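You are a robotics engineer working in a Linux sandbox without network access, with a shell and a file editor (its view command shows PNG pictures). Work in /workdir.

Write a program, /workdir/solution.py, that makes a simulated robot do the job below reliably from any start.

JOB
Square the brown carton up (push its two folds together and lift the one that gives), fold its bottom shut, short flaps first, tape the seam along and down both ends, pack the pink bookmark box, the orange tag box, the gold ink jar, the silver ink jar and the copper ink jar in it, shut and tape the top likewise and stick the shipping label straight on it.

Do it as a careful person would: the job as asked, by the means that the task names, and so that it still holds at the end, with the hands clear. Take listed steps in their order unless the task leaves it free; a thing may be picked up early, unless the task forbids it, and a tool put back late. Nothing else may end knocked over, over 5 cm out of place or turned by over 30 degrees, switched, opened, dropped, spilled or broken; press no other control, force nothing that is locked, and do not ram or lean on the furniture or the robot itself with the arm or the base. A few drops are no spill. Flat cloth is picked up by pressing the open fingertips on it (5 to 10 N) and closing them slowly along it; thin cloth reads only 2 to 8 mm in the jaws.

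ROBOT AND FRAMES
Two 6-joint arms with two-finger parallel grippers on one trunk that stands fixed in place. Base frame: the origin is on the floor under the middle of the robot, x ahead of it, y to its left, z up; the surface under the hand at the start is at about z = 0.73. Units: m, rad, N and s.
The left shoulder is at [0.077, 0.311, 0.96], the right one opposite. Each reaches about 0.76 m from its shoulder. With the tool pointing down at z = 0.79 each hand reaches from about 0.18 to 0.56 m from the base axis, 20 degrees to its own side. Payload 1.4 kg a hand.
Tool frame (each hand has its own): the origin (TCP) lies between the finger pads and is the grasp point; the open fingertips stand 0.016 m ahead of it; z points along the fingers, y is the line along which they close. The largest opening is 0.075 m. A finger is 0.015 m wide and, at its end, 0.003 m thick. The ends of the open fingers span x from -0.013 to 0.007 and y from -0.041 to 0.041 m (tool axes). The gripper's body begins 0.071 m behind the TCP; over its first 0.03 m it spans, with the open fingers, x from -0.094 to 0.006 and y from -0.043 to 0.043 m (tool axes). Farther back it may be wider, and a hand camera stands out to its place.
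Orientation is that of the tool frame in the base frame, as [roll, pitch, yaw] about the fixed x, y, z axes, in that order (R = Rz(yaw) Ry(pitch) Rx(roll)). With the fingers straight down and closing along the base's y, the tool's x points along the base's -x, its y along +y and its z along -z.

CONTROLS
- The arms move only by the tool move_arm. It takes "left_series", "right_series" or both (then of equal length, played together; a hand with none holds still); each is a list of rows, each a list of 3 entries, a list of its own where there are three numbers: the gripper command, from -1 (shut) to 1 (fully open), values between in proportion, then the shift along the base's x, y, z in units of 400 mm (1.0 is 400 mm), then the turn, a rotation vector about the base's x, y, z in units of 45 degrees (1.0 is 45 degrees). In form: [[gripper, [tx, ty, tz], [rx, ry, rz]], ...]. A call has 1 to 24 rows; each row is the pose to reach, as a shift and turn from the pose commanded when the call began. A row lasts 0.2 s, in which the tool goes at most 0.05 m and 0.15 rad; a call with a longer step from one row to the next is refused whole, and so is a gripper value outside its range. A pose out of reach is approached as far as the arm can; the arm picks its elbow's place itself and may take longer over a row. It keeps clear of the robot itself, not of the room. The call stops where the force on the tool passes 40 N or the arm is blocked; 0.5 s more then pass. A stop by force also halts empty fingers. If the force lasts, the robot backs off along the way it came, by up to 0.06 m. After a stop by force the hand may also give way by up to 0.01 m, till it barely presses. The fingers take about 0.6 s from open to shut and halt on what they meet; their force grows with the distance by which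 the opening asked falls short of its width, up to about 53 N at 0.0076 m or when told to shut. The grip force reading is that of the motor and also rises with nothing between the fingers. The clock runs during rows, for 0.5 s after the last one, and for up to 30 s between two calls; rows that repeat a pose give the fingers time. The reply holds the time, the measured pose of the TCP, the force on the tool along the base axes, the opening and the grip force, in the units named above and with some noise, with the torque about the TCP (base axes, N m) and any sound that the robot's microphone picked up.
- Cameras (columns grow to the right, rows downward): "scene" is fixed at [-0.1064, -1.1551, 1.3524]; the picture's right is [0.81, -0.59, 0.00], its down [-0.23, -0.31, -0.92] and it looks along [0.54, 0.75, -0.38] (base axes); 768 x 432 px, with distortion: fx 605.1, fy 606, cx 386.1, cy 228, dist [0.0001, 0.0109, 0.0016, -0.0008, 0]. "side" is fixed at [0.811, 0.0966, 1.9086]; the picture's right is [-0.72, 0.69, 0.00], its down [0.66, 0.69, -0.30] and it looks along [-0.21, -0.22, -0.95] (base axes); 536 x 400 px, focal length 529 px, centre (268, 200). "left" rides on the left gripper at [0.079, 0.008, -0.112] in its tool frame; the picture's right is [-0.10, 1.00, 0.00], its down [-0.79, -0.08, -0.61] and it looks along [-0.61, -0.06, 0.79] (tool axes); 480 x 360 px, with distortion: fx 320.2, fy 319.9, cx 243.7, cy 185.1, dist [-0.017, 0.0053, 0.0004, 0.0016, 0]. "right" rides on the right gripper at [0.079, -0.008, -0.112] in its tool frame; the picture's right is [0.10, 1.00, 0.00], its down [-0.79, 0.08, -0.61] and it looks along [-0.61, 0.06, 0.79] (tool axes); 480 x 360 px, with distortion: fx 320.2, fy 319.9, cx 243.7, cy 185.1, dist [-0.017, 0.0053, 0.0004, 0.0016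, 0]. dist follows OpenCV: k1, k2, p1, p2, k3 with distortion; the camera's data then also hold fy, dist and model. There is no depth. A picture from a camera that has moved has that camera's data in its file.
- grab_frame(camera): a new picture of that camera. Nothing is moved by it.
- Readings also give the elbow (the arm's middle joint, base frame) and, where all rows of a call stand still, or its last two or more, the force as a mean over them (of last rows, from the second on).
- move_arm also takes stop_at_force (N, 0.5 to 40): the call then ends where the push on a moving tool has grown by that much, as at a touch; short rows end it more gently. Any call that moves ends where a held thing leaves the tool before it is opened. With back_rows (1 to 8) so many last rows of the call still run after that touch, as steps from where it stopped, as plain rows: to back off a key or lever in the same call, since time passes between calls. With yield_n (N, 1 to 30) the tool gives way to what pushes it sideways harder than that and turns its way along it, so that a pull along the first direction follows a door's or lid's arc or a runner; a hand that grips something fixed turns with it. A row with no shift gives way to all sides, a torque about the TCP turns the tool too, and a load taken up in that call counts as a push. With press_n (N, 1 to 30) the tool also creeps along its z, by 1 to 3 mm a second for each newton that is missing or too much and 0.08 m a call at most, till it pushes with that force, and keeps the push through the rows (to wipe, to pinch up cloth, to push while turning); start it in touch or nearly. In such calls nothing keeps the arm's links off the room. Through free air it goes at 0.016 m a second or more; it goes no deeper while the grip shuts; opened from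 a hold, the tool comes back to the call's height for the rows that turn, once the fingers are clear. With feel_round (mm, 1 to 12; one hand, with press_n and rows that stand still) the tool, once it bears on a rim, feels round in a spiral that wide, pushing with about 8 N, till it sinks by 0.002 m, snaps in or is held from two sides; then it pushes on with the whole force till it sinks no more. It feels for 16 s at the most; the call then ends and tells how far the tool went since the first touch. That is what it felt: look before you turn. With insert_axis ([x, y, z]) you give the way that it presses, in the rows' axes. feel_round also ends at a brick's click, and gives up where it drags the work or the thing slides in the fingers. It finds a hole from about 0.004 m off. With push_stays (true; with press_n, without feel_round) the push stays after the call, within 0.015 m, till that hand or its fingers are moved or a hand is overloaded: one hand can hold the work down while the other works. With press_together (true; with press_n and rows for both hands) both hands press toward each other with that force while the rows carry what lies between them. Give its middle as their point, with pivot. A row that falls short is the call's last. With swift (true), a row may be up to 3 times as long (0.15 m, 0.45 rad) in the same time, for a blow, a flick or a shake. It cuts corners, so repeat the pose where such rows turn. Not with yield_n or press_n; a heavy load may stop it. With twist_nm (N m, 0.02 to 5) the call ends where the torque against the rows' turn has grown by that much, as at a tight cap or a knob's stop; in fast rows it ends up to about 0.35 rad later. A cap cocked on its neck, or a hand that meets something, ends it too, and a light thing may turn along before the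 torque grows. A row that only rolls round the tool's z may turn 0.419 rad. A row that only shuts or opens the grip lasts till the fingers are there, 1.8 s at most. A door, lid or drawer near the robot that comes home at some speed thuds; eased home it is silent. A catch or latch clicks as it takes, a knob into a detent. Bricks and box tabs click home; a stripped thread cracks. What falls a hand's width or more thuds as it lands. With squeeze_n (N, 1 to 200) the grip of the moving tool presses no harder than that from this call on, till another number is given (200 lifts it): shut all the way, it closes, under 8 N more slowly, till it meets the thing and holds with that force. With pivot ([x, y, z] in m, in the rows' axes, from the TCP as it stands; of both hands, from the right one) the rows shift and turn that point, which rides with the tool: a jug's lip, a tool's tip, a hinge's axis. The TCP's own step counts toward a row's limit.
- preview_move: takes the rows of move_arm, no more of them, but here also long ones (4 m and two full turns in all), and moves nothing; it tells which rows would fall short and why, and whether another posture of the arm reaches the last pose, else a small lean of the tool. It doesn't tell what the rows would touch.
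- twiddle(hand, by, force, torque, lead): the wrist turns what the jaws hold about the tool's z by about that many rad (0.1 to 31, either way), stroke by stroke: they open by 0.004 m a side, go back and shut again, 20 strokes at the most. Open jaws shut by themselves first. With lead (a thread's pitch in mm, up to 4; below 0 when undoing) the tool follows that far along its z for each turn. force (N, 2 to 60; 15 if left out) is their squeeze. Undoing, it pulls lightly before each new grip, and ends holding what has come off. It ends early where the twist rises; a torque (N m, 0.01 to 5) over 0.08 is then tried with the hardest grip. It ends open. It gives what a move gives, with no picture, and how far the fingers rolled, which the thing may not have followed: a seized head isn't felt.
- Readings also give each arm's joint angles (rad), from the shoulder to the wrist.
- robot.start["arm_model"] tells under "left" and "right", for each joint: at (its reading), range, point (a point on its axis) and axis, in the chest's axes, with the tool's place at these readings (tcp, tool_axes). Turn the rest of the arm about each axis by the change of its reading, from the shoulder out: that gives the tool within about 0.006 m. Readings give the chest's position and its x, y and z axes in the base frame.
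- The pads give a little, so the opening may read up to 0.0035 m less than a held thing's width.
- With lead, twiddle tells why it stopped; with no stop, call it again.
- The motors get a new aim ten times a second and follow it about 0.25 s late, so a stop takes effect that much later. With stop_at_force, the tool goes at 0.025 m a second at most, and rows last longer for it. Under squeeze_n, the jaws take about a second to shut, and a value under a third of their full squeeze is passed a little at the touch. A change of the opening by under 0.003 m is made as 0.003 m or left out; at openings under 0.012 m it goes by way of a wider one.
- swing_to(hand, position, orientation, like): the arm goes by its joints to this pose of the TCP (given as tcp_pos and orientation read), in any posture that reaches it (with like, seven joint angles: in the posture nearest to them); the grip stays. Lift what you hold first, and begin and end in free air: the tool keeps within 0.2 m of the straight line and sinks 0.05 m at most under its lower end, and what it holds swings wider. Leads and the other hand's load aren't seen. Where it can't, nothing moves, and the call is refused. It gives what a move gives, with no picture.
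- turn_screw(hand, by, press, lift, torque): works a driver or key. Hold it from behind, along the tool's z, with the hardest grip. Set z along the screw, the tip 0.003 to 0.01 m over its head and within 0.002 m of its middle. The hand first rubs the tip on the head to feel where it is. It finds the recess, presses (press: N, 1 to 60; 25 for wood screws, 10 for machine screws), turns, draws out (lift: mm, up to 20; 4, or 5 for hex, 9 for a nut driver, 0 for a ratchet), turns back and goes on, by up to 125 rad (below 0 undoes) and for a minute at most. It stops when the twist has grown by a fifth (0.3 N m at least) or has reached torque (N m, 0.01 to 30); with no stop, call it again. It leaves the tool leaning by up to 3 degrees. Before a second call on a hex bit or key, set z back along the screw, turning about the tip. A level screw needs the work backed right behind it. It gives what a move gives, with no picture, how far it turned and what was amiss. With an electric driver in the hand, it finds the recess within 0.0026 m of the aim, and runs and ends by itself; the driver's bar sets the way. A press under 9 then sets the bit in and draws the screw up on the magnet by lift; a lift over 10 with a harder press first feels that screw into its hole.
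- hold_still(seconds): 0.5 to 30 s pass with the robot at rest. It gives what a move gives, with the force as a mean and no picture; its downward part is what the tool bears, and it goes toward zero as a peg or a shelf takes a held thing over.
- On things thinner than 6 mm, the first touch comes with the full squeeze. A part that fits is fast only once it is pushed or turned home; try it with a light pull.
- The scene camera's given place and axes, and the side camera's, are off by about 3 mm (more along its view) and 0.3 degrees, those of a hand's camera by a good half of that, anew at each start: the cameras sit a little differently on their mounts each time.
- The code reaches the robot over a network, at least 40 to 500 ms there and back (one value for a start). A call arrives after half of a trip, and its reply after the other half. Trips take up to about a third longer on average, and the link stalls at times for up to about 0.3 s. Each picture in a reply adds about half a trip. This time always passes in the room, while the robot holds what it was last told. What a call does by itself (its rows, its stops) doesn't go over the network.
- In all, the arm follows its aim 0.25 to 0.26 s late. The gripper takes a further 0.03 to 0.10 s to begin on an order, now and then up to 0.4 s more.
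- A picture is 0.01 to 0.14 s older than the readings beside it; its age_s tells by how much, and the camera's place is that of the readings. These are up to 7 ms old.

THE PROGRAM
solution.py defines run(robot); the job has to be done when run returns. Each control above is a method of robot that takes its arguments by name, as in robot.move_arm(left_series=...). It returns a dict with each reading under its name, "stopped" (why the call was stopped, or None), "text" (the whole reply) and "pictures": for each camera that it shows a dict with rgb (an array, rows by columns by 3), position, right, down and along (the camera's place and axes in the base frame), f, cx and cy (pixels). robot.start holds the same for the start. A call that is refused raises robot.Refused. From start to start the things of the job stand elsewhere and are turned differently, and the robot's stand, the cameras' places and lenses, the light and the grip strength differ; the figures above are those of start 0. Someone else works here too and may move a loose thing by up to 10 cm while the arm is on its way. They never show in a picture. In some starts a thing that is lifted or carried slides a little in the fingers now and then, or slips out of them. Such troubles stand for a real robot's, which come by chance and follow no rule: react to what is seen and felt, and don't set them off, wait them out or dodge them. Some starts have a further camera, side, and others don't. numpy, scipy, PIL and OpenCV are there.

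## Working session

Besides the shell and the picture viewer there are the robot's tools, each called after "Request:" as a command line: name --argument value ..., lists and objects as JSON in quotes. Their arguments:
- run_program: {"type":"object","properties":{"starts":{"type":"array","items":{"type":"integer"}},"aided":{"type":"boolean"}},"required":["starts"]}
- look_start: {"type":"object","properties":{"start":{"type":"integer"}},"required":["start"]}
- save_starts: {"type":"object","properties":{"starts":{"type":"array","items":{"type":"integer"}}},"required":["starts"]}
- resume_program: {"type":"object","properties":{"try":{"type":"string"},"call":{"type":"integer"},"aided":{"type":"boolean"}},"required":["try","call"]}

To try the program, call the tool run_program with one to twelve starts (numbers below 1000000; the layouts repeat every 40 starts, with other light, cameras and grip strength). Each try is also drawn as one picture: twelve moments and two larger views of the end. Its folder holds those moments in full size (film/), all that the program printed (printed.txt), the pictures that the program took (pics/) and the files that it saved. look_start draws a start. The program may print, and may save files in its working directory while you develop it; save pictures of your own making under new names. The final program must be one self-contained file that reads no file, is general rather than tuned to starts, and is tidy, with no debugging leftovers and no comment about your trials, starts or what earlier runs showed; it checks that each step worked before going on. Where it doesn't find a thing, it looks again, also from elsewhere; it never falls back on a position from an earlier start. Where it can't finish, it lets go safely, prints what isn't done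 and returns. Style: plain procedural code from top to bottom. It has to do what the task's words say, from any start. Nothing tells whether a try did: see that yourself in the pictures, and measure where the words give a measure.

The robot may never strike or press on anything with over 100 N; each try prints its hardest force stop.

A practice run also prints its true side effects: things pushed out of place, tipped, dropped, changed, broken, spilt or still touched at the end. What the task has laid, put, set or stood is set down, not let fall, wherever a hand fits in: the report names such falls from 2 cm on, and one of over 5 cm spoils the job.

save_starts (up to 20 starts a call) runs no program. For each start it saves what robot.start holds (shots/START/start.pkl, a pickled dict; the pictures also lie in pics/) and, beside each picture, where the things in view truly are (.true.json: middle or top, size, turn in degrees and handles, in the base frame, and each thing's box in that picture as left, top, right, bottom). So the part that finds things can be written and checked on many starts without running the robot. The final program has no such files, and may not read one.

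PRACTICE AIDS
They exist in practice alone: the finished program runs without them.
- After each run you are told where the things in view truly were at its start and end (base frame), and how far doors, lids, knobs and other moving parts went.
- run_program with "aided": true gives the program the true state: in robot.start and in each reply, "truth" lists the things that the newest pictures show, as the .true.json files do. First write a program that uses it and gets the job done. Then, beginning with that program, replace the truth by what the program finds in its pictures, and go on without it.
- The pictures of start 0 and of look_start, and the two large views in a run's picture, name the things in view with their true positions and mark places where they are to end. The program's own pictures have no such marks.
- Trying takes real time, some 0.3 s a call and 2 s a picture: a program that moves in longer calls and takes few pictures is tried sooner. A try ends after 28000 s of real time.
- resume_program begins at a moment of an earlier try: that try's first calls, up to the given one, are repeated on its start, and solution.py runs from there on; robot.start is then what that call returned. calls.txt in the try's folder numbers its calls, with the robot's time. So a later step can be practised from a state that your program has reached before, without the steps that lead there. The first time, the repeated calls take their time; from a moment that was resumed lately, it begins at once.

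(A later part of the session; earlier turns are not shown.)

Request:
run_program --starts '[484,485,486,487,488,489,490,491]' --aided true

```text
start 484: the program ran to its end; ended at 657 s after 221 calls; force stops 0; side effects: none; picture: runs/133_start484/film.png
truly, at the start (base frame, m): brown carton middle [0.41, -0.155, 0.732], turned -90.0 degrees; pink bookmark box middle [0.335, 0.105, 0.746], turned -90.0 degrees; brown carton inside top [0.365, -0.155, 0.808], turned -90.0 degrees; orange tag box middle [0.42, 0.105, 0.75], turned -90.0 degrees; gold ink jar middle [0.498, 0.169, 0.754], turned -90.0 degrees; silver ink jar middle [0.498, 0.105, 0.754], turned -90.0 degrees; copper ink jar middle [0.498, 0.041, 0.754], turned -90.0 degrees; shipping label middle [0.627, 0.04, 0.805], turned -90.0 degrees; brown carton left bottom flap middle [0.325, -0.12, 0.738], turned to 0.0 degrees (shut 90.0, open 0.0); brown carton front bottom flap middle [0.321, -0.155, 0.732], turned to 0.0 degrees (shut 90.0, open 0.0); brown carton left wall middle [0.41, -0.12, 0.738], turned to 2.0 degrees (shut 90.0, open 0.0); brown carton back bottom flap middle [0.321, -0.305, 0.741], turned to 0.0 degrees (shut 90.0, open 0.0); brown carton back wall middle [0.41, -0.305, 0.741], turned to 178.0 degrees (shut 90.0, open 0.0); brown carton right bottom flap middle [0.325, -0.34, 0.734], turned to -0.0 degrees (shut 90.0, open 0.0); brown carton left top flap middle [0.495, -0.12, 0.738], turned to 0.0 degrees (shut 90.0, open 0.0); brown carton front top flap middle [0.499, -0.155, 0.732], turned to 0.0 degrees (shut 90.0, open 0.0)
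truly, at the end (base frame, m): pink bookmark box middle [0.335, 0.105, 0.746], turned -90.0 degrees; brown carton inside top [0.365, -0.155, 0.808], turned -90.0 degrees; orange tag box middle [0.42, 0.105, 0.75], turned -90.0 degrees; gold ink jar middle [0.498, 0.169, 0.754], turned -90.0 degrees; silver ink jar middle [0.498, 0.105, 0.754], turned -90.0 degrees; copper ink jar middle [0.498, 0.041, 0.754], turned -90.0 degrees; shipping label middle [0.627, 0.04, 0.805], turned -90.0 degrees; red tape gun middle [0.429, -0.593, 0.759], turned 45.0 degrees; brown carton right wall middle [0.41, -0.34, 0.734], turned to 2.0 degrees (shut 90.0, open 0.0); brown carton right bottom flap middle [0.325, -0.34, 0.734], turned to -0.0 degrees (shut 90.0, open 0.0); brown carton right top flap middle [0.495, -0.34, 0.734], turned to -0.0 degrees (shut 90.0, open 0.0); brown carton back wall middle [0.41, -0.305, 0.741], turned to 178.0 degrees (shut 90.0, open 0.0); brown carton back bottom flap middle [0.321, -0.305, 0.741], turned to 0.0 degrees (shut 90.0, open 0.0); brown carton back top flap middle [0.499, -0.305, 0.741], turned to 0.0 degrees (shut 90.0, open 0.0); orange t-shirt middle [0.651, 0.353, 0.766], its own corners (two of the hem, then the upper outer ends) [[0.655, 0.274, 0.735], [0.647, 0.346, 0.735], [0.749, 0.402, 0.735], [0.574, 0.298, 0.735]], the middle of its top edge [0.674, 0.437, 0.739], 21% lying open; order tray middle [0.415, 0.105, 0.735], turned -90.0 degrees
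truly, parts that move: brown carton left bottom flap turns from 90 (shut) to 0 (open) degrees: 0 at the start, 0 to 0 on the way, 0 at the end; brown carton front bottom flap turns from 90 (shut) to 0 (open) degrees: 0 at the start, 0 to 0 on the way, 0 at the end; brown carton left wall turns from 90 (shut) to 0 (open) degrees: 2 at the start, 2 to 2 on the way, 2 at the end; brown carton back bottom flap turns from 90 (shut) to 0 (open) degrees: 0 at the start, 0 to 0 on the way, 0 at the end; brown carton back wall turns from 90 (shut) to 0 (open) degrees: 178 at the start, 178 to 178 on the way, 178 at the end; brown carton right bottom flap turns from 90 (shut) to 0 (open) degrees: -0 at the start, -0 to -0 on the way, -0 at the end; brown carton left top flap turns from 90 (shut) to 0 (open) degrees: 0 at the start, 0 to 0 on the way, 0 at the end; brown carton front top flap turns from 90 (shut) to 0 (open) degrees: 0 at the start, 0 to 0 on the way, 0 at the end
The carton is packed, taped and labelled.
While gun: the tape gun is not to be found.
The carton is packed, taped and labelled.
The carton is packed, taped and labelled.

start 485: the program ran to its end; ended at 372 s after 185 calls; force stops 0; side effects: none; picture: runs/133_start485/film.png
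truly, at the start (base frame, m): brown carton middle [0.422, -0.149, 0.732], turned -81.0 degrees; pink bookmark box middle [0.39, 0.114, 0.746], turned -92.0 degrees; brown carton inside top [0.378, -0.156, 0.808], turned -81.0 degrees; orange tag box middle [0.475, 0.111, 0.75], turned -92.0 degrees; gold ink jar middle [0.555, 0.172, 0.754], turned -92.0 degrees; silver ink jar middle [0.553, 0.108, 0.754], turned -92.0 degrees; copper ink jar middle [0.55, 0.044, 0.754], turned -92.0 degrees; shipping label middle [0.677, 0.04, 0.805], turned -90.0 degrees; brown carton left bottom flap middle [0.332, -0.128, 0.738], turned to 0.0 degrees (shut 90.0, open 0.0); brown carton front bottom flap middle [0.334, -0.163, 0.732], turned to 0.0 degrees (shut 90.0, open 0.0); brown carton left wall middle [0.416, -0.114, 0.738], turned to 2.0 degrees (shut 90.0, open 0.0); order tray middle [0.47, 0.111, 0.735], turned -92.0 degrees; brown carton back bottom flap middle [0.359, -0.311, 0.741], turned to 0.0 degrees (shut 90.0, open 0.0); brown carton left top flap middle [0.5, -0.101, 0.738], turned to 0.0 degrees (shut 90.0, open 0.0); brown carton front top flap middle [0.51, -0.135, 0.732], turned to 0.0 degrees (shut 90.0, open 0.0); brown carton back wall middle [0.446, -0.297, 0.741], turned to 178.0 degrees (shut 90.0, open 0.0)
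truly, at the end (base frame, m): pink bookmark box middle [0.39, 0.114, 0.746], turned -92.0 degrees; brown carton inside top [0.378, -0.156, 0.808], turned -81.0 degrees; orange tag box middle [0.475, 0.111, 0.75], turned -92.0 degrees; gold ink jar middle [0.555, 0.172, 0.754], turned -92.0 degrees; silver ink jar middle [0.553, 0.108, 0.754], turned -92.0 degrees; copper ink jar middle [0.55, 0.044, 0.754], turned -92.0 degrees; shipping label middle [0.677, 0.04, 0.805], turned -90.0 degrees; red tape gun middle [0.426, -0.585, 0.759], turned 46.0 degrees; order tray middle [0.47, 0.111, 0.735], turned -92.0 degrees; brown carton left top flap middle [0.5, -0.101, 0.738], turned to 0.0 degrees (shut 90.0, open 0.0); brown carton left wall middle [0.416, -0.114, 0.738], turned to 2.0 degrees (shut 90.0, open 0.0); brown carton front top flap middle [0.51, -0.135, 0.732], turned to 0.0 degrees (shut 90.0, open 0.0); brown carton left bottom flap middle [0.332, -0.128, 0.738], turned to 0.0 degrees (shut 90.0, open 0.0); label feeder middle [0.71, 0.04, 0.767], turned -90.0 degrees; brown carton right bottom flap middle [0.368, -0.345, 0.734], turned to -0.0 degrees (shut 90.0, open 0.0); brown carton right wall middle [0.452, -0.332, 0.734], turned to 2.0 degrees (shut 90.0, open 0.0)
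truly, parts that move: brown carton left bottom flap turns from 90 (shut) to 0 (open) degrees: 0 at the start, 0 to 0 on the way, 0 at the end; brown carton front bottom flap turns from 90 (shut) to 0 (open) degrees: 0 at the start, 0 to 0 on the way, 0 at the end; brown carton left wall turns from 90 (shut) to 0 (open) degrees: 2 at the start, 2 to 2 on the way, 2 at the end; brown carton back bottom flap turns from 90 (shut) to 0 (open) degrees: 0 at the start, 0 to 0 on the way, 0 at the end; brown carton left top flap turns from 90 (shut) to 0 (open) degrees: 0 at the start, 0 to 0 on the way, 0 at the end; brown carton front top flap turns from 90 (shut) to 0 (open) degrees: 0 at the start, 0 to 0 on the way, 0 at the end; brown carton back wall turns from 90 (shut) to 0 (open) degrees: 178 at the start, 178 to 178 on the way, 178 at the end; brown carton right bottom flap turns from 90 (shut) to 0 (open) degrees: -0 at the start, -0 to -0 on the way, -0 at the end
The carton is packed, taped and labelled.
The carton is packed, taped and labelled.
The carton is packed, taped and labelled.

start 486: the program ran to its end; ended at 339 s after 163 calls; force stops 0; side effects: none; picture: runs/133_start486/film.png
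truly, at the start (base frame, m): pink bookmark box middle [0.33, 0.063, 0.746], turned -89.0 degrees; brown carton inside top [0.351, -0.214, 0.808], turned -59.0 degrees; orange tag box middle [0.414, 0.065, 0.75], turned -89.0 degrees; gold ink jar middle [0.491, 0.131, 0.754], turned -89.0 degrees; silver ink jar middle [0.492, 0.067, 0.754], turned -89.0 degrees; copper ink jar middle [0.494, 0.003, 0.754], turned -89.0 degrees; shipping label middle [0.602, -0.019, 0.805], turned -83.0 degrees; brown carton left bottom flap middle [0.298, -0.205, 0.738], turned to 0.0 degrees (shut 90.0, open 0.0); brown carton front bottom flap middle [0.313, -0.237, 0.732], turned to 0.0 degrees (shut 90.0, open 0.0); brown carton left wall middle [0.371, -0.161, 0.738], turned to 2.0 degrees (shut 90.0, open 0.0); brown carton back bottom flap middle [0.39, -0.366, 0.741], turned to 0.0 degrees (shut 90.0, open 0.0); brown carton back wall middle [0.466, -0.32, 0.741], turned to 178.0 degrees (shut 90.0, open 0.0); brown carton left top flap middle [0.444, -0.118, 0.738], turned to 0.0 degrees (shut 90.0, open 0.0); brown carton front top flap middle [0.465, -0.146, 0.732], turned to 0.0 degrees (shut 90.0, open 0.0); brown carton right bottom flap middle [0.411, -0.394, 0.734], turned to -0.0 degrees (shut 90.0, open 0.0); brown carton right wall middle [0.484, -0.35, 0.734], turned to 2.0 degrees (shut 90.0, open 0.0)
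truly, at the end (base frame, m): pink bookmark box middle [0.33, 0.063, 0.746], turned -89.0 degrees; brown carton inside top [0.351, -0.214, 0.808], turned -59.0 degrees; orange tag box middle [0.414, 0.065, 0.75], turned -89.0 degrees; gold ink jar middle [0.491, 0.131, 0.754], turned -89.0 degrees; silver ink jar middle [0.492, 0.067, 0.754], turned -89.0 degrees; copper ink jar middle [0.494, 0.003, 0.754], turned -89.0 degrees; shipping label middle [0.602, -0.019, 0.805], turned -83.0 degrees; red tape gun middle [0.412, -0.58, 0.759], turned 44.0 degrees; brown carton right bottom flap middle [0.411, -0.394, 0.734], turned to -0.0 degrees (shut 90.0, open 0.0); brown carton back bottom flap middle [0.39, -0.366, 0.741], turned to 0.0 degrees (shut 90.0, open 0.0); brown carton right wall middle [0.484, -0.35, 0.734], turned to 2.0 degrees (shut 90.0, open 0.0); brown carton back wall middle [0.466, -0.32, 0.741], turned to 178.0 degrees (shut 90.0, open 0.0); orange t-shirt middle [0.651, 0.303, 0.766], its own corners (two of the hem, then the upper outer ends) [[0.655, 0.224, 0.735], [0.647, 0.296, 0.735], [0.749, 0.352, 0.735], [0.574, 0.248, 0.735]], the middle of its top edge [0.674, 0.387, 0.739], 21% lying open; brown carton right top flap middle [0.557, -0.307, 0.734], turned to -0.0 degrees (shut 90.0, open 0.0); shirt basket middle [0.66, 0.3, 0.772], turned 0.0 degrees; brown carton back top flap middle [0.542, -0.274, 0.741], turned to 0.0 degrees (shut 90.0, open 0.0)
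truly, parts that move: brown carton left bottom flap turns from 90 (shut) to 0 (open) degrees: 0 at the start, 0 to 0 on the way, 0 at the end; brown carton front bottom flap turns from 90 (shut) to 0 (open) degrees: 0 at the start, 0 to 0 on the way, 0 at the end; brown carton left wall turns from 90 (shut) to 0 (open) degrees: 2 at the start, 2 to 2 on the way, 2 at the end; brown carton back bottom flap turns from 90 (shut) to 0 (open) degrees: 0 at the start, 0 to 0 on the way, 0 at the end; brown carton back wall turns from 90 (shut) to 0 (open) degrees: 178 at the start, 178 to 178 on the way, 178 at the end; brown carton left top flap turns from 90 (shut) to 0 (open) degrees: 0 at the start, 0 to 0 on the way, 0 at the end; brown carton front top flap turns from 90 (shut) to 0 (open) degrees: 0 at the start, 0 to 0 on the way, 0 at the end; brown carton right bottom flap turns from 90 (shut) to 0 (open) degrees: -0 at the start, -0 to -0 on the way, -0 at the end
The carton is packed, taped and labelled.
The carton is packed, taped and labelled.
The carton is packed, taped and labelled.

start 487: the program crashed; ended at 159 s after 61 calls; force stops 0; side effects: none; picture: runs/133_start487/film.png
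truly, at the start (base frame, m): brown carton middle [0.464, -0.151, 0.732], turned -102.0 degrees; pink bookmark box middle [0.335, 0.105, 0.746], turned -90.0 degrees; brown carton inside top [0.42, -0.142, 0.808], turned -102.0 degrees; orange tag box middle [0.42, 0.105, 0.75], turned -90.0 degrees; gold ink jar middle [0.498, 0.169, 0.754], turned -90.0 degrees; silver ink jar middle [0.498, 0.105, 0.754], turned -90.0 degrees; copper ink jar middle [0.498, 0.041, 0.754], turned -90.0 degrees; shipping label middle [0.627, 0.04, 0.805], turned -90.0 degrees; brown carton left bottom flap middle [0.388, -0.099, 0.738], turned to 0.0 degrees (shut 90.0, open 0.0); brown carton front bottom flap middle [0.377, -0.133, 0.732], turned to 0.0 degrees (shut 90.0, open 0.0); brown carton left wall middle [0.471, -0.116, 0.738], turned to 2.0 degrees (shut 90.0, open 0.0); brown carton back bottom flap middle [0.347, -0.28, 0.741], turned to 0.0 degrees (shut 90.0, open 0.0); brown carton right bottom flap middle [0.344, -0.315, 0.734], turned to -0.0 degrees (shut 90.0, open 0.0); brown carton back wall middle [0.434, -0.298, 0.741], turned to 178.0 degrees (shut 90.0, open 0.0); brown carton left top flap middle [0.554, -0.133, 0.738], turned to 0.0 degrees (shut 90.0, open 0.0); order tray middle [0.415, 0.105, 0.735], turned -90.0 degrees
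truly, at the end (base frame, m): pink bookmark box middle [0.335, 0.105, 0.746], turned -90.0 degrees; brown carton inside top [0.42, -0.142, 0.808], turned -102.0 degrees; orange tag box middle [0.42, 0.105, 0.75], turned -90.0 degrees; gold ink jar middle [0.498, 0.169, 0.754], turned -90.0 degrees; silver ink jar middle [0.498, 0.105, 0.754], turned -90.0 degrees; copper ink jar middle [0.498, 0.041, 0.754], turned -90.0 degrees; shipping label middle [0.627, 0.04, 0.805], turned -90.0 degrees; red tape gun middle [0.505, -0.623, 0.759], turned 18.0 degrees; label feeder middle [0.66, 0.04, 0.767], turned -90.0 degrees; order tray middle [0.415, 0.105, 0.735], turned -90.0 degrees; brown carton left wall middle [0.471, -0.116, 0.738], turned to 2.0 degrees (shut 90.0, open 0.0); brown carton left top flap middle [0.554, -0.133, 0.738], turned to 0.0 degrees (shut 90.0, open 0.0); brown carton left bottom flap middle [0.388, -0.099, 0.738], turned to 0.0 degrees (shut 90.0, open 0.0); brown carton right top flap middle [0.51, -0.349, 0.734], turned to -0.0 degrees (shut 90.0, open 0.0); brown carton front top flap middle [0.551, -0.169, 0.732], turned to 0.0 degrees (shut 90.0, open 0.0); brown carton right wall middle [0.427, -0.332, 0.734], turned to 2.0 degrees (shut 90.0, open 0.0)
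truly, parts that move: brown carton left bottom flap turns from 90 (shut) to 0 (open) degrees: 0 at the start, 0 to 0 on the way, 0 at the end; brown carton front bottom flap turns from 90 (shut) to 0 (open) degrees: 0 at the start, 0 to 0 on the way, 0 at the end; brown carton left wall turns from 90 (shut) to 0 (open) degrees: 2 at the start, 2 to 2 on the way, 2 at the end; brown carton back bottom flap turns from 90 (shut) to 0 (open) degrees: 0 at the start, 0 to 0 on the way, 0 at the end; brown carton right bottom flap turns from 90 (shut) to 0 (open) degrees: -0 at the start, -0 to -0 on the way, -0 at the end; brown carton back wall turns from 90 (shut) to 0 (open) degrees: 178 at the start, 178 to 178 on the way, 178 at the end; brown carton left top flap turns from 90 (shut) to 0 (open) degrees: 0 at the start, 0 to 0 on the way, 0 at the end; brown carton right wall turns from 90 (shut) to 0 (open) degrees: 2 at the start, 2 to 2 on the way, 2 at the end
The carton is packed, taped and labelled.
Traceback (most recent call last):
  File "solution.py", line 2824, in run
    shift_gun(gun_rest())
    ~~~~~~~~~^^^^^^^^^^^^
  File "solution.py", line 2286, in shift_gun
    drop_gun(x - way[0][3] * EZ)
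    ~~~~~~~~^^^^^^^^^^^^^^^^^^^^
  File "solution.py", line 2212, in drop_gun
    travel('right', shifted(end, 0.04 * EZ))
    ~~~~~~^^^^^^^^^^^^^^^^^^^^^^^^^^^^^^^^^^
  File "solution.py", line 536, in travel
    must('blocked' in (S['last']['stopped'] or 'blocked'), 'the %s arm was stopped on its way' % hand)
    ~~~~^^^^^^^^^^^^^^^^^^^^^^^^^^^^^^^^^^^^^^^^^^^^^^^^^^^^^^^^^^^^^^^^^^^^^^^^^^^^^^^^^^^^^^^^^^^^^^
  File "solution.py", line 322, in must
    raise Trouble(what)
<run_path>.Trouble: the right arm was stopped on its way

start 488: the program crashed; ended at 168 s after 69 calls; force stops 0; side effects: none; picture: runs/133_start488/film.png
truly, at the start (base frame, m): brown carton middle [0.433, -0.097, 0.732], turned -64.0 degrees; pink bookmark box middle [0.385, 0.155, 0.746], turned -90.0 degrees; brown carton inside top [0.393, -0.116, 0.808], turned -64.0 degrees; orange tag box middle [0.47, 0.155, 0.75], turned -90.0 degrees; gold ink jar middle [0.548, 0.219, 0.754], turned -90.0 degrees; silver ink jar middle [0.548, 0.155, 0.754], turned -90.0 degrees; copper ink jar middle [0.548, 0.091, 0.754], turned -90.0 degrees; shipping label middle [0.677, 0.09, 0.805], turned -90.0 degrees; brown carton front bottom flap middle [0.353, -0.136, 0.732], turned to 0.0 degrees (shut 90.0, open 0.0); brown carton left bottom flap middle [0.341, -0.102, 0.738], turned to 0.0 degrees (shut 90.0, open 0.0); brown carton left wall middle [0.417, -0.065, 0.738], turned to 2.0 degrees (shut 90.0, open 0.0); brown carton back bottom flap middle [0.419, -0.27, 0.741], turned to 0.0 degrees (shut 90.0, open 0.0); order tray middle [0.465, 0.155, 0.735], turned -90.0 degrees; brown carton back wall middle [0.499, -0.231, 0.741], turned to 178.0 degrees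 (shut 90.0, open 0.0); brown carton right bottom flap middle [0.438, -0.3, 0.734], turned to -0.0 degrees (shut 90.0, open 0.0); brown carton right wall middle [0.514, -0.263, 0.734], turned to 2.0 degrees (shut 90.0, open 0.0)
truly, at the end (base frame, m): pink bookmark box middle [0.385, 0.155, 0.746], turned -90.0 degrees; brown carton inside top [0.393, -0.116, 0.808], turned -64.0 degrees; orange tag box middle [0.47, 0.155, 0.75], turned -90.0 degrees; gold ink jar middle [0.548, 0.219, 0.754], turned -90.0 degrees; silver ink jar middle [0.548, 0.155, 0.754], turned -90.0 degrees; copper ink jar middle [0.548, 0.091, 0.754], turned -90.0 degrees; shipping label middle [0.677, 0.09, 0.805], turned -90.0 degrees; red tape gun middle [0.432, -0.612, 0.759], turned 39.0 degrees; brown carton right bottom flap middle [0.438, -0.3, 0.734], turned to -0.0 degrees (shut 90.0, open 0.0); order tray middle [0.465, 0.155, 0.735], turned -90.0 degrees; brown carton back bottom flap middle [0.419, -0.27, 0.741], turned to 0.0 degrees (shut 90.0, open 0.0); brown carton right wall middle [0.514, -0.263, 0.734], turned to 2.0 degrees (shut 90.0, open 0.0); orange t-shirt middle [0.701, 0.403, 0.766], its own corners (two of the hem, then the upper outer ends) [[0.705, 0.324, 0.735], [0.697, 0.396, 0.735], [0.799, 0.452, 0.735], [0.624, 0.348, 0.735]], the middle of its top edge [0.724, 0.487, 0.739], 21% lying open; brown carton back wall middle [0.499, -0.231, 0.741], turned to 178.0 degrees (shut 90.0, open 0.0); shirt basket middle [0.71, 0.4, 0.772], turned 0.0 degrees
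truly, parts that move: brown carton front bottom flap turns from 90 (shut) to 0 (open) degrees: 0 at the start, 0 to 0 on the way, 0 at the end; brown carton left bottom flap turns from 90 (shut) to 0 (open) degrees: 0 at the start, 0 to 0 on the way, 0 at the end; brown carton left wall turns from 90 (shut) to 0 (open) degrees: 2 at the start, 2 to 2 on the way, 2 at the end; brown carton back bottom flap turns from 90 (shut) to 0 (open) degrees: 0 at the start, 0 to 0 on the way, 0 at the end; brown carton back wall turns from 90 (shut) to 0 (open) degrees: 178 at the start, 178 to 178 on the way, 178 at the end; brown carton right bottom flap turns from 90 (shut) to 0 (open) degrees: -0 at the start, -0 to -0 on the way, -0 at the end; brown carton right wall turns from 90 (shut) to 0 (open) degrees: 2 at the start, 2 to 2 on the way, 2 at the end; brown carton left top flap turns from 90 (shut) to 0 (open) degrees: 0 at the start, 0 to 0 on the way, 0 at the end
The carton is packed, taped and labelled.
Traceback (most recent call last):
  File "solution.py", line 2824, in run
    shift_gun(gun_rest())
    ~~~~~~~~~^^^^^^^^^^^^
  File "solution.py", line 2286, in shift_gun
    drop_gun(x - way[0][3] * EZ)
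    ~~~~~~~~^^^^^^^^^^^^^^^^^^^^
  File "solution.py", line 2212, in drop_gun
    travel('right', shifted(end, 0.04 * EZ))
    ~~~~~~^^^^^^^^^^^^^^^^^^^^^^^^^^^^^^^^^^
  File "solution.py", line 536, in travel
    must('blocked' in (S['last']['stopped'] or 'blocked'), 'the %s arm was stopped on its way' % hand)
    ~~~~^^^^^^^^^^^^^^^^^^^^^^^^^^^^^^^^^^^^^^^^^^^^^^^^^^^^^^^^^^^^^^^^^^^^^^^^^^^^^^^^^^^^^^^^^^^^^^
  File "solution.py", line 322, in must
    raise Trouble(what)
<run_path>.Trouble: the right arm was stopped on its way

start 489: the program crashed; ended at 512 s after 149 calls; force stops 0; side effects: none; picture: runs/133_start489/film.png
truly, at the start (base frame, m): brown carton middle [0.491, -0.144, 0.732], turned -88.0 degrees; pink bookmark box middle [0.393, 0.133, 0.746], turned -88.0 degrees; brown carton inside top [0.446, -0.146, 0.808], turned -88.0 degrees; orange tag box middle [0.478, 0.136, 0.75], turned -88.0 degrees; gold ink jar middle [0.554, 0.203, 0.754], turned -88.0 degrees; silver ink jar middle [0.556, 0.139, 0.754], turned -88.0 degrees; copper ink jar middle [0.558, 0.075, 0.754], turned -88.0 degrees; shipping label middle [0.649, 0.086, 0.805], turned -90.0 degrees; order tray middle [0.473, 0.136, 0.735], turned -88.0 degrees; brown carton left bottom flap middle [0.404, -0.113, 0.738], turned to 0.0 degrees (shut 90.0, open 0.0); brown carton front bottom flap middle [0.402, -0.148, 0.732], turned to 0.0 degrees (shut 90.0, open 0.0); brown carton back bottom flap middle [0.408, -0.298, 0.741], turned to 0.0 degrees (shut 90.0, open 0.0); brown carton left wall middle [0.489, -0.109, 0.738], turned to 2.0 degrees (shut 90.0, open 0.0); brown carton right bottom flap middle [0.413, -0.333, 0.734], turned to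 -0.0 degrees (shut 90.0, open 0.0); brown carton back wall middle [0.497, -0.294, 0.741], turned to 178.0 degrees (shut 90.0, open 0.0); brown carton left top flap middle [0.574, -0.106, 0.738], turned to 0.0 degrees (shut 90.0, open 0.0)
truly, at the end (base frame, m): brown carton middle [0.491, -0.144, 0.732], turned -88.0 degrees; pink bookmark box middle [0.393, 0.133, 0.746], turned -88.0 degrees; brown carton inside top [0.446, -0.146, 0.808], turned -88.0 degrees; orange tag box middle [0.478, 0.136, 0.75], turned -88.0 degrees; gold ink jar middle [0.554, 0.203, 0.754], turned -88.0 degrees; silver ink jar middle [0.556, 0.139, 0.754], turned -88.0 degrees; copper ink jar middle [0.558, 0.075, 0.754], turned -88.0 degrees; shipping label middle [0.649, 0.086, 0.805], turned -90.0 degrees; brown carton right bottom flap middle [0.413, -0.333, 0.734], turned to -0.0 degrees (shut 90.0, open 0.0); brown carton back bottom flap middle [0.408, -0.298, 0.741], turned to 0.0 degrees (shut 90.0, open 0.0); brown carton right wall middle [0.498, -0.33, 0.734], turned to 2.0 degrees (shut 90.0, open 0.0); brown carton back wall middle [0.497, -0.294, 0.741], turned to 178.0 degrees (shut 90.0, open 0.0); order tray middle [0.473, 0.136, 0.735], turned -88.0 degrees; brown carton right top flap middle [0.583, -0.326, 0.734], turned to -0.0 degrees (shut 90.0, open 0.0); brown carton back top flap middle [0.586, -0.291, 0.741], turned to 0.0 degrees (shut 90.0, open 0.0); brown carton front bottom flap middle [0.402, -0.148, 0.732], turned to 0.0 degrees (shut 90.0, open 0.0)
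truly, parts that move: brown carton left bottom flap turns from 90 (shut) to 0 (open) degrees: 0 at the start, 0 to 0 on the way, 0 at the end; brown carton front bottom flap turns from 90 (shut) to 0 (open) degrees: 0 at the start, 0 to 0 on the way, 0 at the end; brown carton back bottom flap turns from 90 (shut) to 0 (open) degrees: 0 at the start, 0 to 0 on the way, 0 at the end; brown carton left wall turns from 90 (shut) to 0 (open) degrees: 2 at the start, 2 to 2 on the way, 2 at the end; brown carton right bottom flap turns from 90 (shut) to 0 (open) degrees: -0 at the start, -0 to -0 on the way, -0 at the end; brown carton back wall turns from 90 (shut) to 0 (open) degrees: 178 at the start, 178 to 178 on the way, 178 at the end; brown carton left top flap turns from 90 (shut) to 0 (open) degrees: 0 at the start, 0 to 0 on the way, 0 at the end; brown carton right wall turns from 90 (shut) to 0 (open) degrees: 2 at the start, 2 to 2 on the way, 2 at the end
The carton is packed, taped and labelled.
While gun: the right arm finds no free way.
While gun: the tape gun is out of reach.
While gun: the tape gun is out of reach.
Not done: gun.
Traceback (most recent call last):
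  File "solution.py", line 2854, in run
    nudge_gun([(p + 0.034 * EZ, vec(0.17, 0.08, 0))], 12)
    ~~~~~~~~~^^^^^^^^^^^^^^^^^^^^^^^^^^^^^^^^^^^^^^^^^^^^
  File "solution.py", line 2233, in nudge_gun
    must(cost < 80, 'the tape gun is out of reach')
    ~~~~^^^^^^^^^^^^^^^^^^^^^^^^^^^^^^^^^^^^^^^^^^^
  File "solution.py", line 322, in must
    raise Trouble(what)
<run_path>.Trouble: the tape gun is out of reach

start 490: the program ran to its end; ended at 486 s after 202 calls; force stops 0; side effects: none; picture: runs/133_start490/film.png
truly, at the start (base frame, m): brown carton middle [0.409, -0.17, 0.732], turned -84.0 degrees; pink bookmark box middle [0.343, 0.115, 0.746], turned -91.0 degrees; brown carton inside top [0.365, -0.174, 0.808], turned -84.0 degrees; orange tag box middle [0.428, 0.114, 0.75], turned -91.0 degrees; gold ink jar middle [0.507, 0.177, 0.754], turned -91.0 degrees; silver ink jar middle [0.506, 0.113, 0.754], turned -91.0 degrees; copper ink jar middle [0.505, 0.049, 0.754], turned -91.0 degrees; shipping label middle [0.64, 0.04, 0.805], turned -92.0 degrees; brown carton left bottom flap middle [0.321, -0.143, 0.738], turned to 0.0 degrees (shut 90.0, open 0.0); brown carton front bottom flap middle [0.321, -0.178, 0.732], turned to 0.0 degrees (shut 90.0, open 0.0); brown carton left wall middle [0.406, -0.135, 0.738], turned to 2.0 degrees (shut 90.0, open 0.0); brown carton back bottom flap middle [0.336, -0.328, 0.741], turned to 0.0 degrees (shut 90.0, open 0.0); brown carton left top flap middle [0.49, -0.126, 0.738], turned to 0.0 degrees (shut 90.0, open 0.0); brown carton front top flap middle [0.498, -0.161, 0.732], turned to 0.0 degrees (shut 90.0, open 0.0); brown carton back wall middle [0.424, -0.319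, 0.741], turned to 178.0 degrees (shut 90.0, open 0.0); brown carton right bottom flap middle [0.343, -0.362, 0.734], turned to -0.0 degrees (shut 90.0, open 0.0)
truly, at the end (base frame, m): pink bookmark box middle [0.343, 0.115, 0.746], turned -91.0 degrees; brown carton inside top [0.365, -0.174, 0.808], turned -84.0 degrees; orange tag box middle [0.428, 0.114, 0.75], turned -91.0 degrees; gold ink jar middle [0.507, 0.177, 0.754], turned -91.0 degrees; silver ink jar middle [0.506, 0.113, 0.754], turned -91.0 degrees; copper ink jar middle [0.505, 0.049, 0.754], turned -91.0 degrees; shipping label middle [0.64, 0.04, 0.805], turned -92.0 degrees; red tape gun middle [0.426, -0.581, 0.759], turned 45.0 degrees; brown carton right bottom flap middle [0.343, -0.362, 0.734], turned to -0.0 degrees (shut 90.0, open 0.0); brown carton right top flap middle [0.512, -0.345, 0.734], turned to -0.0 degrees (shut 90.0, open 0.0); brown carton back bottom flap middle [0.336, -0.328, 0.741], turned to 0.0 degrees (shut 90.0, open 0.0); brown carton back wall middle [0.424, -0.319, 0.741], turned to 178.0 degrees (shut 90.0, open 0.0); brown carton back top flap middle [0.512, -0.31, 0.741], turned to 0.0 degrees (shut 90.0, open 0.0); orange t-shirt middle [0.651, 0.353, 0.766], its own corners (two of the hem, then the upper outer ends) [[0.655, 0.274, 0.735], [0.647, 0.346, 0.735], [0.749, 0.403, 0.735], [0.574, 0.298, 0.735]], the middle of its top edge [0.673, 0.437, 0.739], 21% lying open; order tray middle [0.423, 0.114, 0.735], turned -91.0 degrees; shirt basket middle [0.66, 0.35, 0.772], turned 0.0 degrees
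truly, parts that move: brown carton left bottom flap turns from 90 (shut) to 0 (open) degrees: 0 at the start, 0 to 0 on the way, 0 at the end; brown carton front bottom flap turns from 90 (shut) to 0 (open) degrees: 0 at the start, 0 to 0 on the way, 0 at the end; brown carton left wall turns from 90 (shut) to 0 (open) degrees: 2 at the start, 2 to 2 on the way, 2 at the end; brown carton back bottom flap turns from 90 (shut) to 0 (open) degrees: 0 at the start, 0 to 0 on the way, 0 at the end; brown carton left top flap turns from 90 (shut) to 0 (open) degrees: 0 at the start, 0 to 0 on the way, 0 at the end; brown carton front top flap turns from 90 (shut) to 0 (open) degrees: 0 at the start, 0 to 0 on the way, 0 at the end; brown carton back wall turns from 90 (shut) to 0 (open) degrees: 178 at the start, 178 to 178 on the way, 178 at the end; brown carton right bottom flap turns from 90 (shut) to 0 (open) degrees: -0 at the start, -0 to -0 on the way, -0 at the end
The carton is packed, taped and labelled.
While gun: the fingers missed the tape gun.
While gun: the fingers missed the tape gun.
While gun: the right arm was stopped on its way.
Not done: gun.
The carton is packed, taped and labelled.

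start 491: the program crashed; ended at 129 s after 59 calls; force stops 0; side effects: none; picture: runs/133_start491/film.png
truly, at the start (base frame, m): brown carton middle [0.324, -0.244, 0.732], turned -78.0 degrees; pink bookmark box middle [0.289, 0.049, 0.746], turned -93.0 degrees; brown carton inside top [0.28, -0.253, 0.808], turned -78.0 degrees; orange tag box middle [0.374, 0.044, 0.75], turned -93.0 degrees; gold ink jar middle [0.455, 0.103, 0.754], turned -93.0 degrees; silver ink jar middle [0.452, 0.039, 0.754], turned -93.0 degrees; copper ink jar middle [0.448, -0.025, 0.754], turned -93.0 degrees; shipping label middle [0.566, -0.001, 0.805], turned -104.0 degrees; brown carton left wall middle [0.317, -0.21, 0.738], turned to 2.0 degrees (shut 90.0, open 0.0); brown carton left bottom flap middle [0.234, -0.227, 0.738], turned to 0.0 degrees (shut 90.0, open 0.0); brown carton front bottom flap middle [0.237, -0.263, 0.732], turned to 0.0 degrees (shut 90.0, open 0.0); brown carton left top flap middle [0.4, -0.192, 0.738], turned to 0.0 degrees (shut 90.0, open 0.0); brown carton front top flap middle [0.411, -0.226, 0.732], turned to 0.0 degrees (shut 90.0, open 0.0); brown carton back wall middle [0.355, -0.391, 0.741], turned to 178.0 degrees (shut 90.0, open 0.0); brown carton back bottom flap middle [0.268, -0.409, 0.741], turned to 0.0 degrees (shut 90.0, open 0.0); brown carton back top flap middle [0.442, -0.373, 0.741], turned to 0.0 degrees (shut 90.0, open 0.0)
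truly, at the end (base frame, m): pink bookmark box middle [0.289, 0.049, 0.746], turned -93.0 degrees; brown carton inside top [0.28, -0.253, 0.808], turned -78.0 degrees; orange tag box middle [0.374, 0.044, 0.75], turned -93.0 degrees; gold ink jar middle [0.455, 0.103, 0.754], turned -93.0 degrees; silver ink jar middle [0.452, 0.039, 0.754], turned -93.0 degrees; copper ink jar middle [0.448, -0.025, 0.754], turned -93.0 degrees; shipping label middle [0.566, -0.001, 0.805], turned -104.0 degrees; red tape gun middle [0.425, -0.631, 0.759], turned 11.0 degrees; order tray middle [0.369, 0.044, 0.735], turned -93.0 degrees; brown carton right wall middle [0.362, -0.425, 0.734], turned to 2.0 degrees (shut 90.0, open 0.0); brown carton right bottom flap middle [0.279, -0.443, 0.734], turned to -0.0 degrees (shut 90.0, open 0.0); brown carton right top flap middle [0.445, -0.408, 0.734], turned to -0.0 degrees (shut 90.0, open 0.0); brown carton left top flap middle [0.4, -0.192, 0.738], turned to 0.0 degrees (shut 90.0, open 0.0); label feeder middle [0.598, -0.009, 0.767], turned -104.0 degrees; brown carton back wall middle [0.355, -0.391, 0.741], turned to 178.0 degrees (shut 90.0, open 0.0); brown carton back bottom flap middle [0.268, -0.409, 0.741], turned to 0.0 degrees (shut 90.0, open 0.0)
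truly, parts that move: brown carton left wall turns from 90 (shut) to 0 (open) degrees: 2 at the start, 2 to 2 on the way, 2 at the end; brown carton left bottom flap turns from 90 (shut) to 0 (open) degrees: 0 at the start, 0 to 0 on the way, 0 at the end; brown carton front bottom flap turns from 90 (shut) to 0 (open) degrees: 0 at the start, 0 to 0 on the way, 0 at the end; brown carton left top flap turns from 90 (shut) to 0 (open) degrees: 0 at the start, 0 to 0 on the way, 0 at the end; brown carton front top flap turns from 90 (shut) to 0 (open) degrees: 0 at the start, 0 to 0 on the way, 0 at the end; brown carton back wall turns from 90 (shut) to 0 (open) degrees: 178 at the start, 178 to 178 on the way, 178 at the end; brown carton back bottom flap turns from 90 (shut) to 0 (open) degrees: 0 at the start, 0 to 0 on the way, 0 at the end; brown carton back top flap turns from 90 (shut) to 0 (open) degrees: 0 at the start, 0 to 0 on the way, 0 at the end
The carton is packed, taped and labelled.
Traceback (most recent call last):
  File "solution.py", line 2824, in run
    shift_gun(gun_rest())
    ~~~~~~~~~^^^^^^^^^^^^
  File "solution.py", line 2286, in shift_gun
    drop_gun(x - way[0][3] * EZ)
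    ~~~~~~~~^^^^^^^^^^^^^^^^^^^^
  File "solution.py", line 2212, in drop_gun
    travel('right', shifted(end, 0.04 * EZ))
    ~~~~~~^^^^^^^^^^^^^^^^^^^^^^^^^^^^^^^^^^
  File "solution.py", line 536, in travel
    must('blocked' in (S['last']['stopped'] or 'blocked'), 'the %s arm was stopped on its way' % hand)
    ~~~~^^^^^^^^^^^^^^^^^^^^^^^^^^^^^^^^^^^^^^^^^^^^^^^^^^^^^^^^^^^^^^^^^^^^^^^^^^^^^^^^^^^^^^^^^^^^^^
  File "solution.py", line 322, in must
    raise Trouble(what)
<run_path>.Trouble: the right arm was stopped on its way
```

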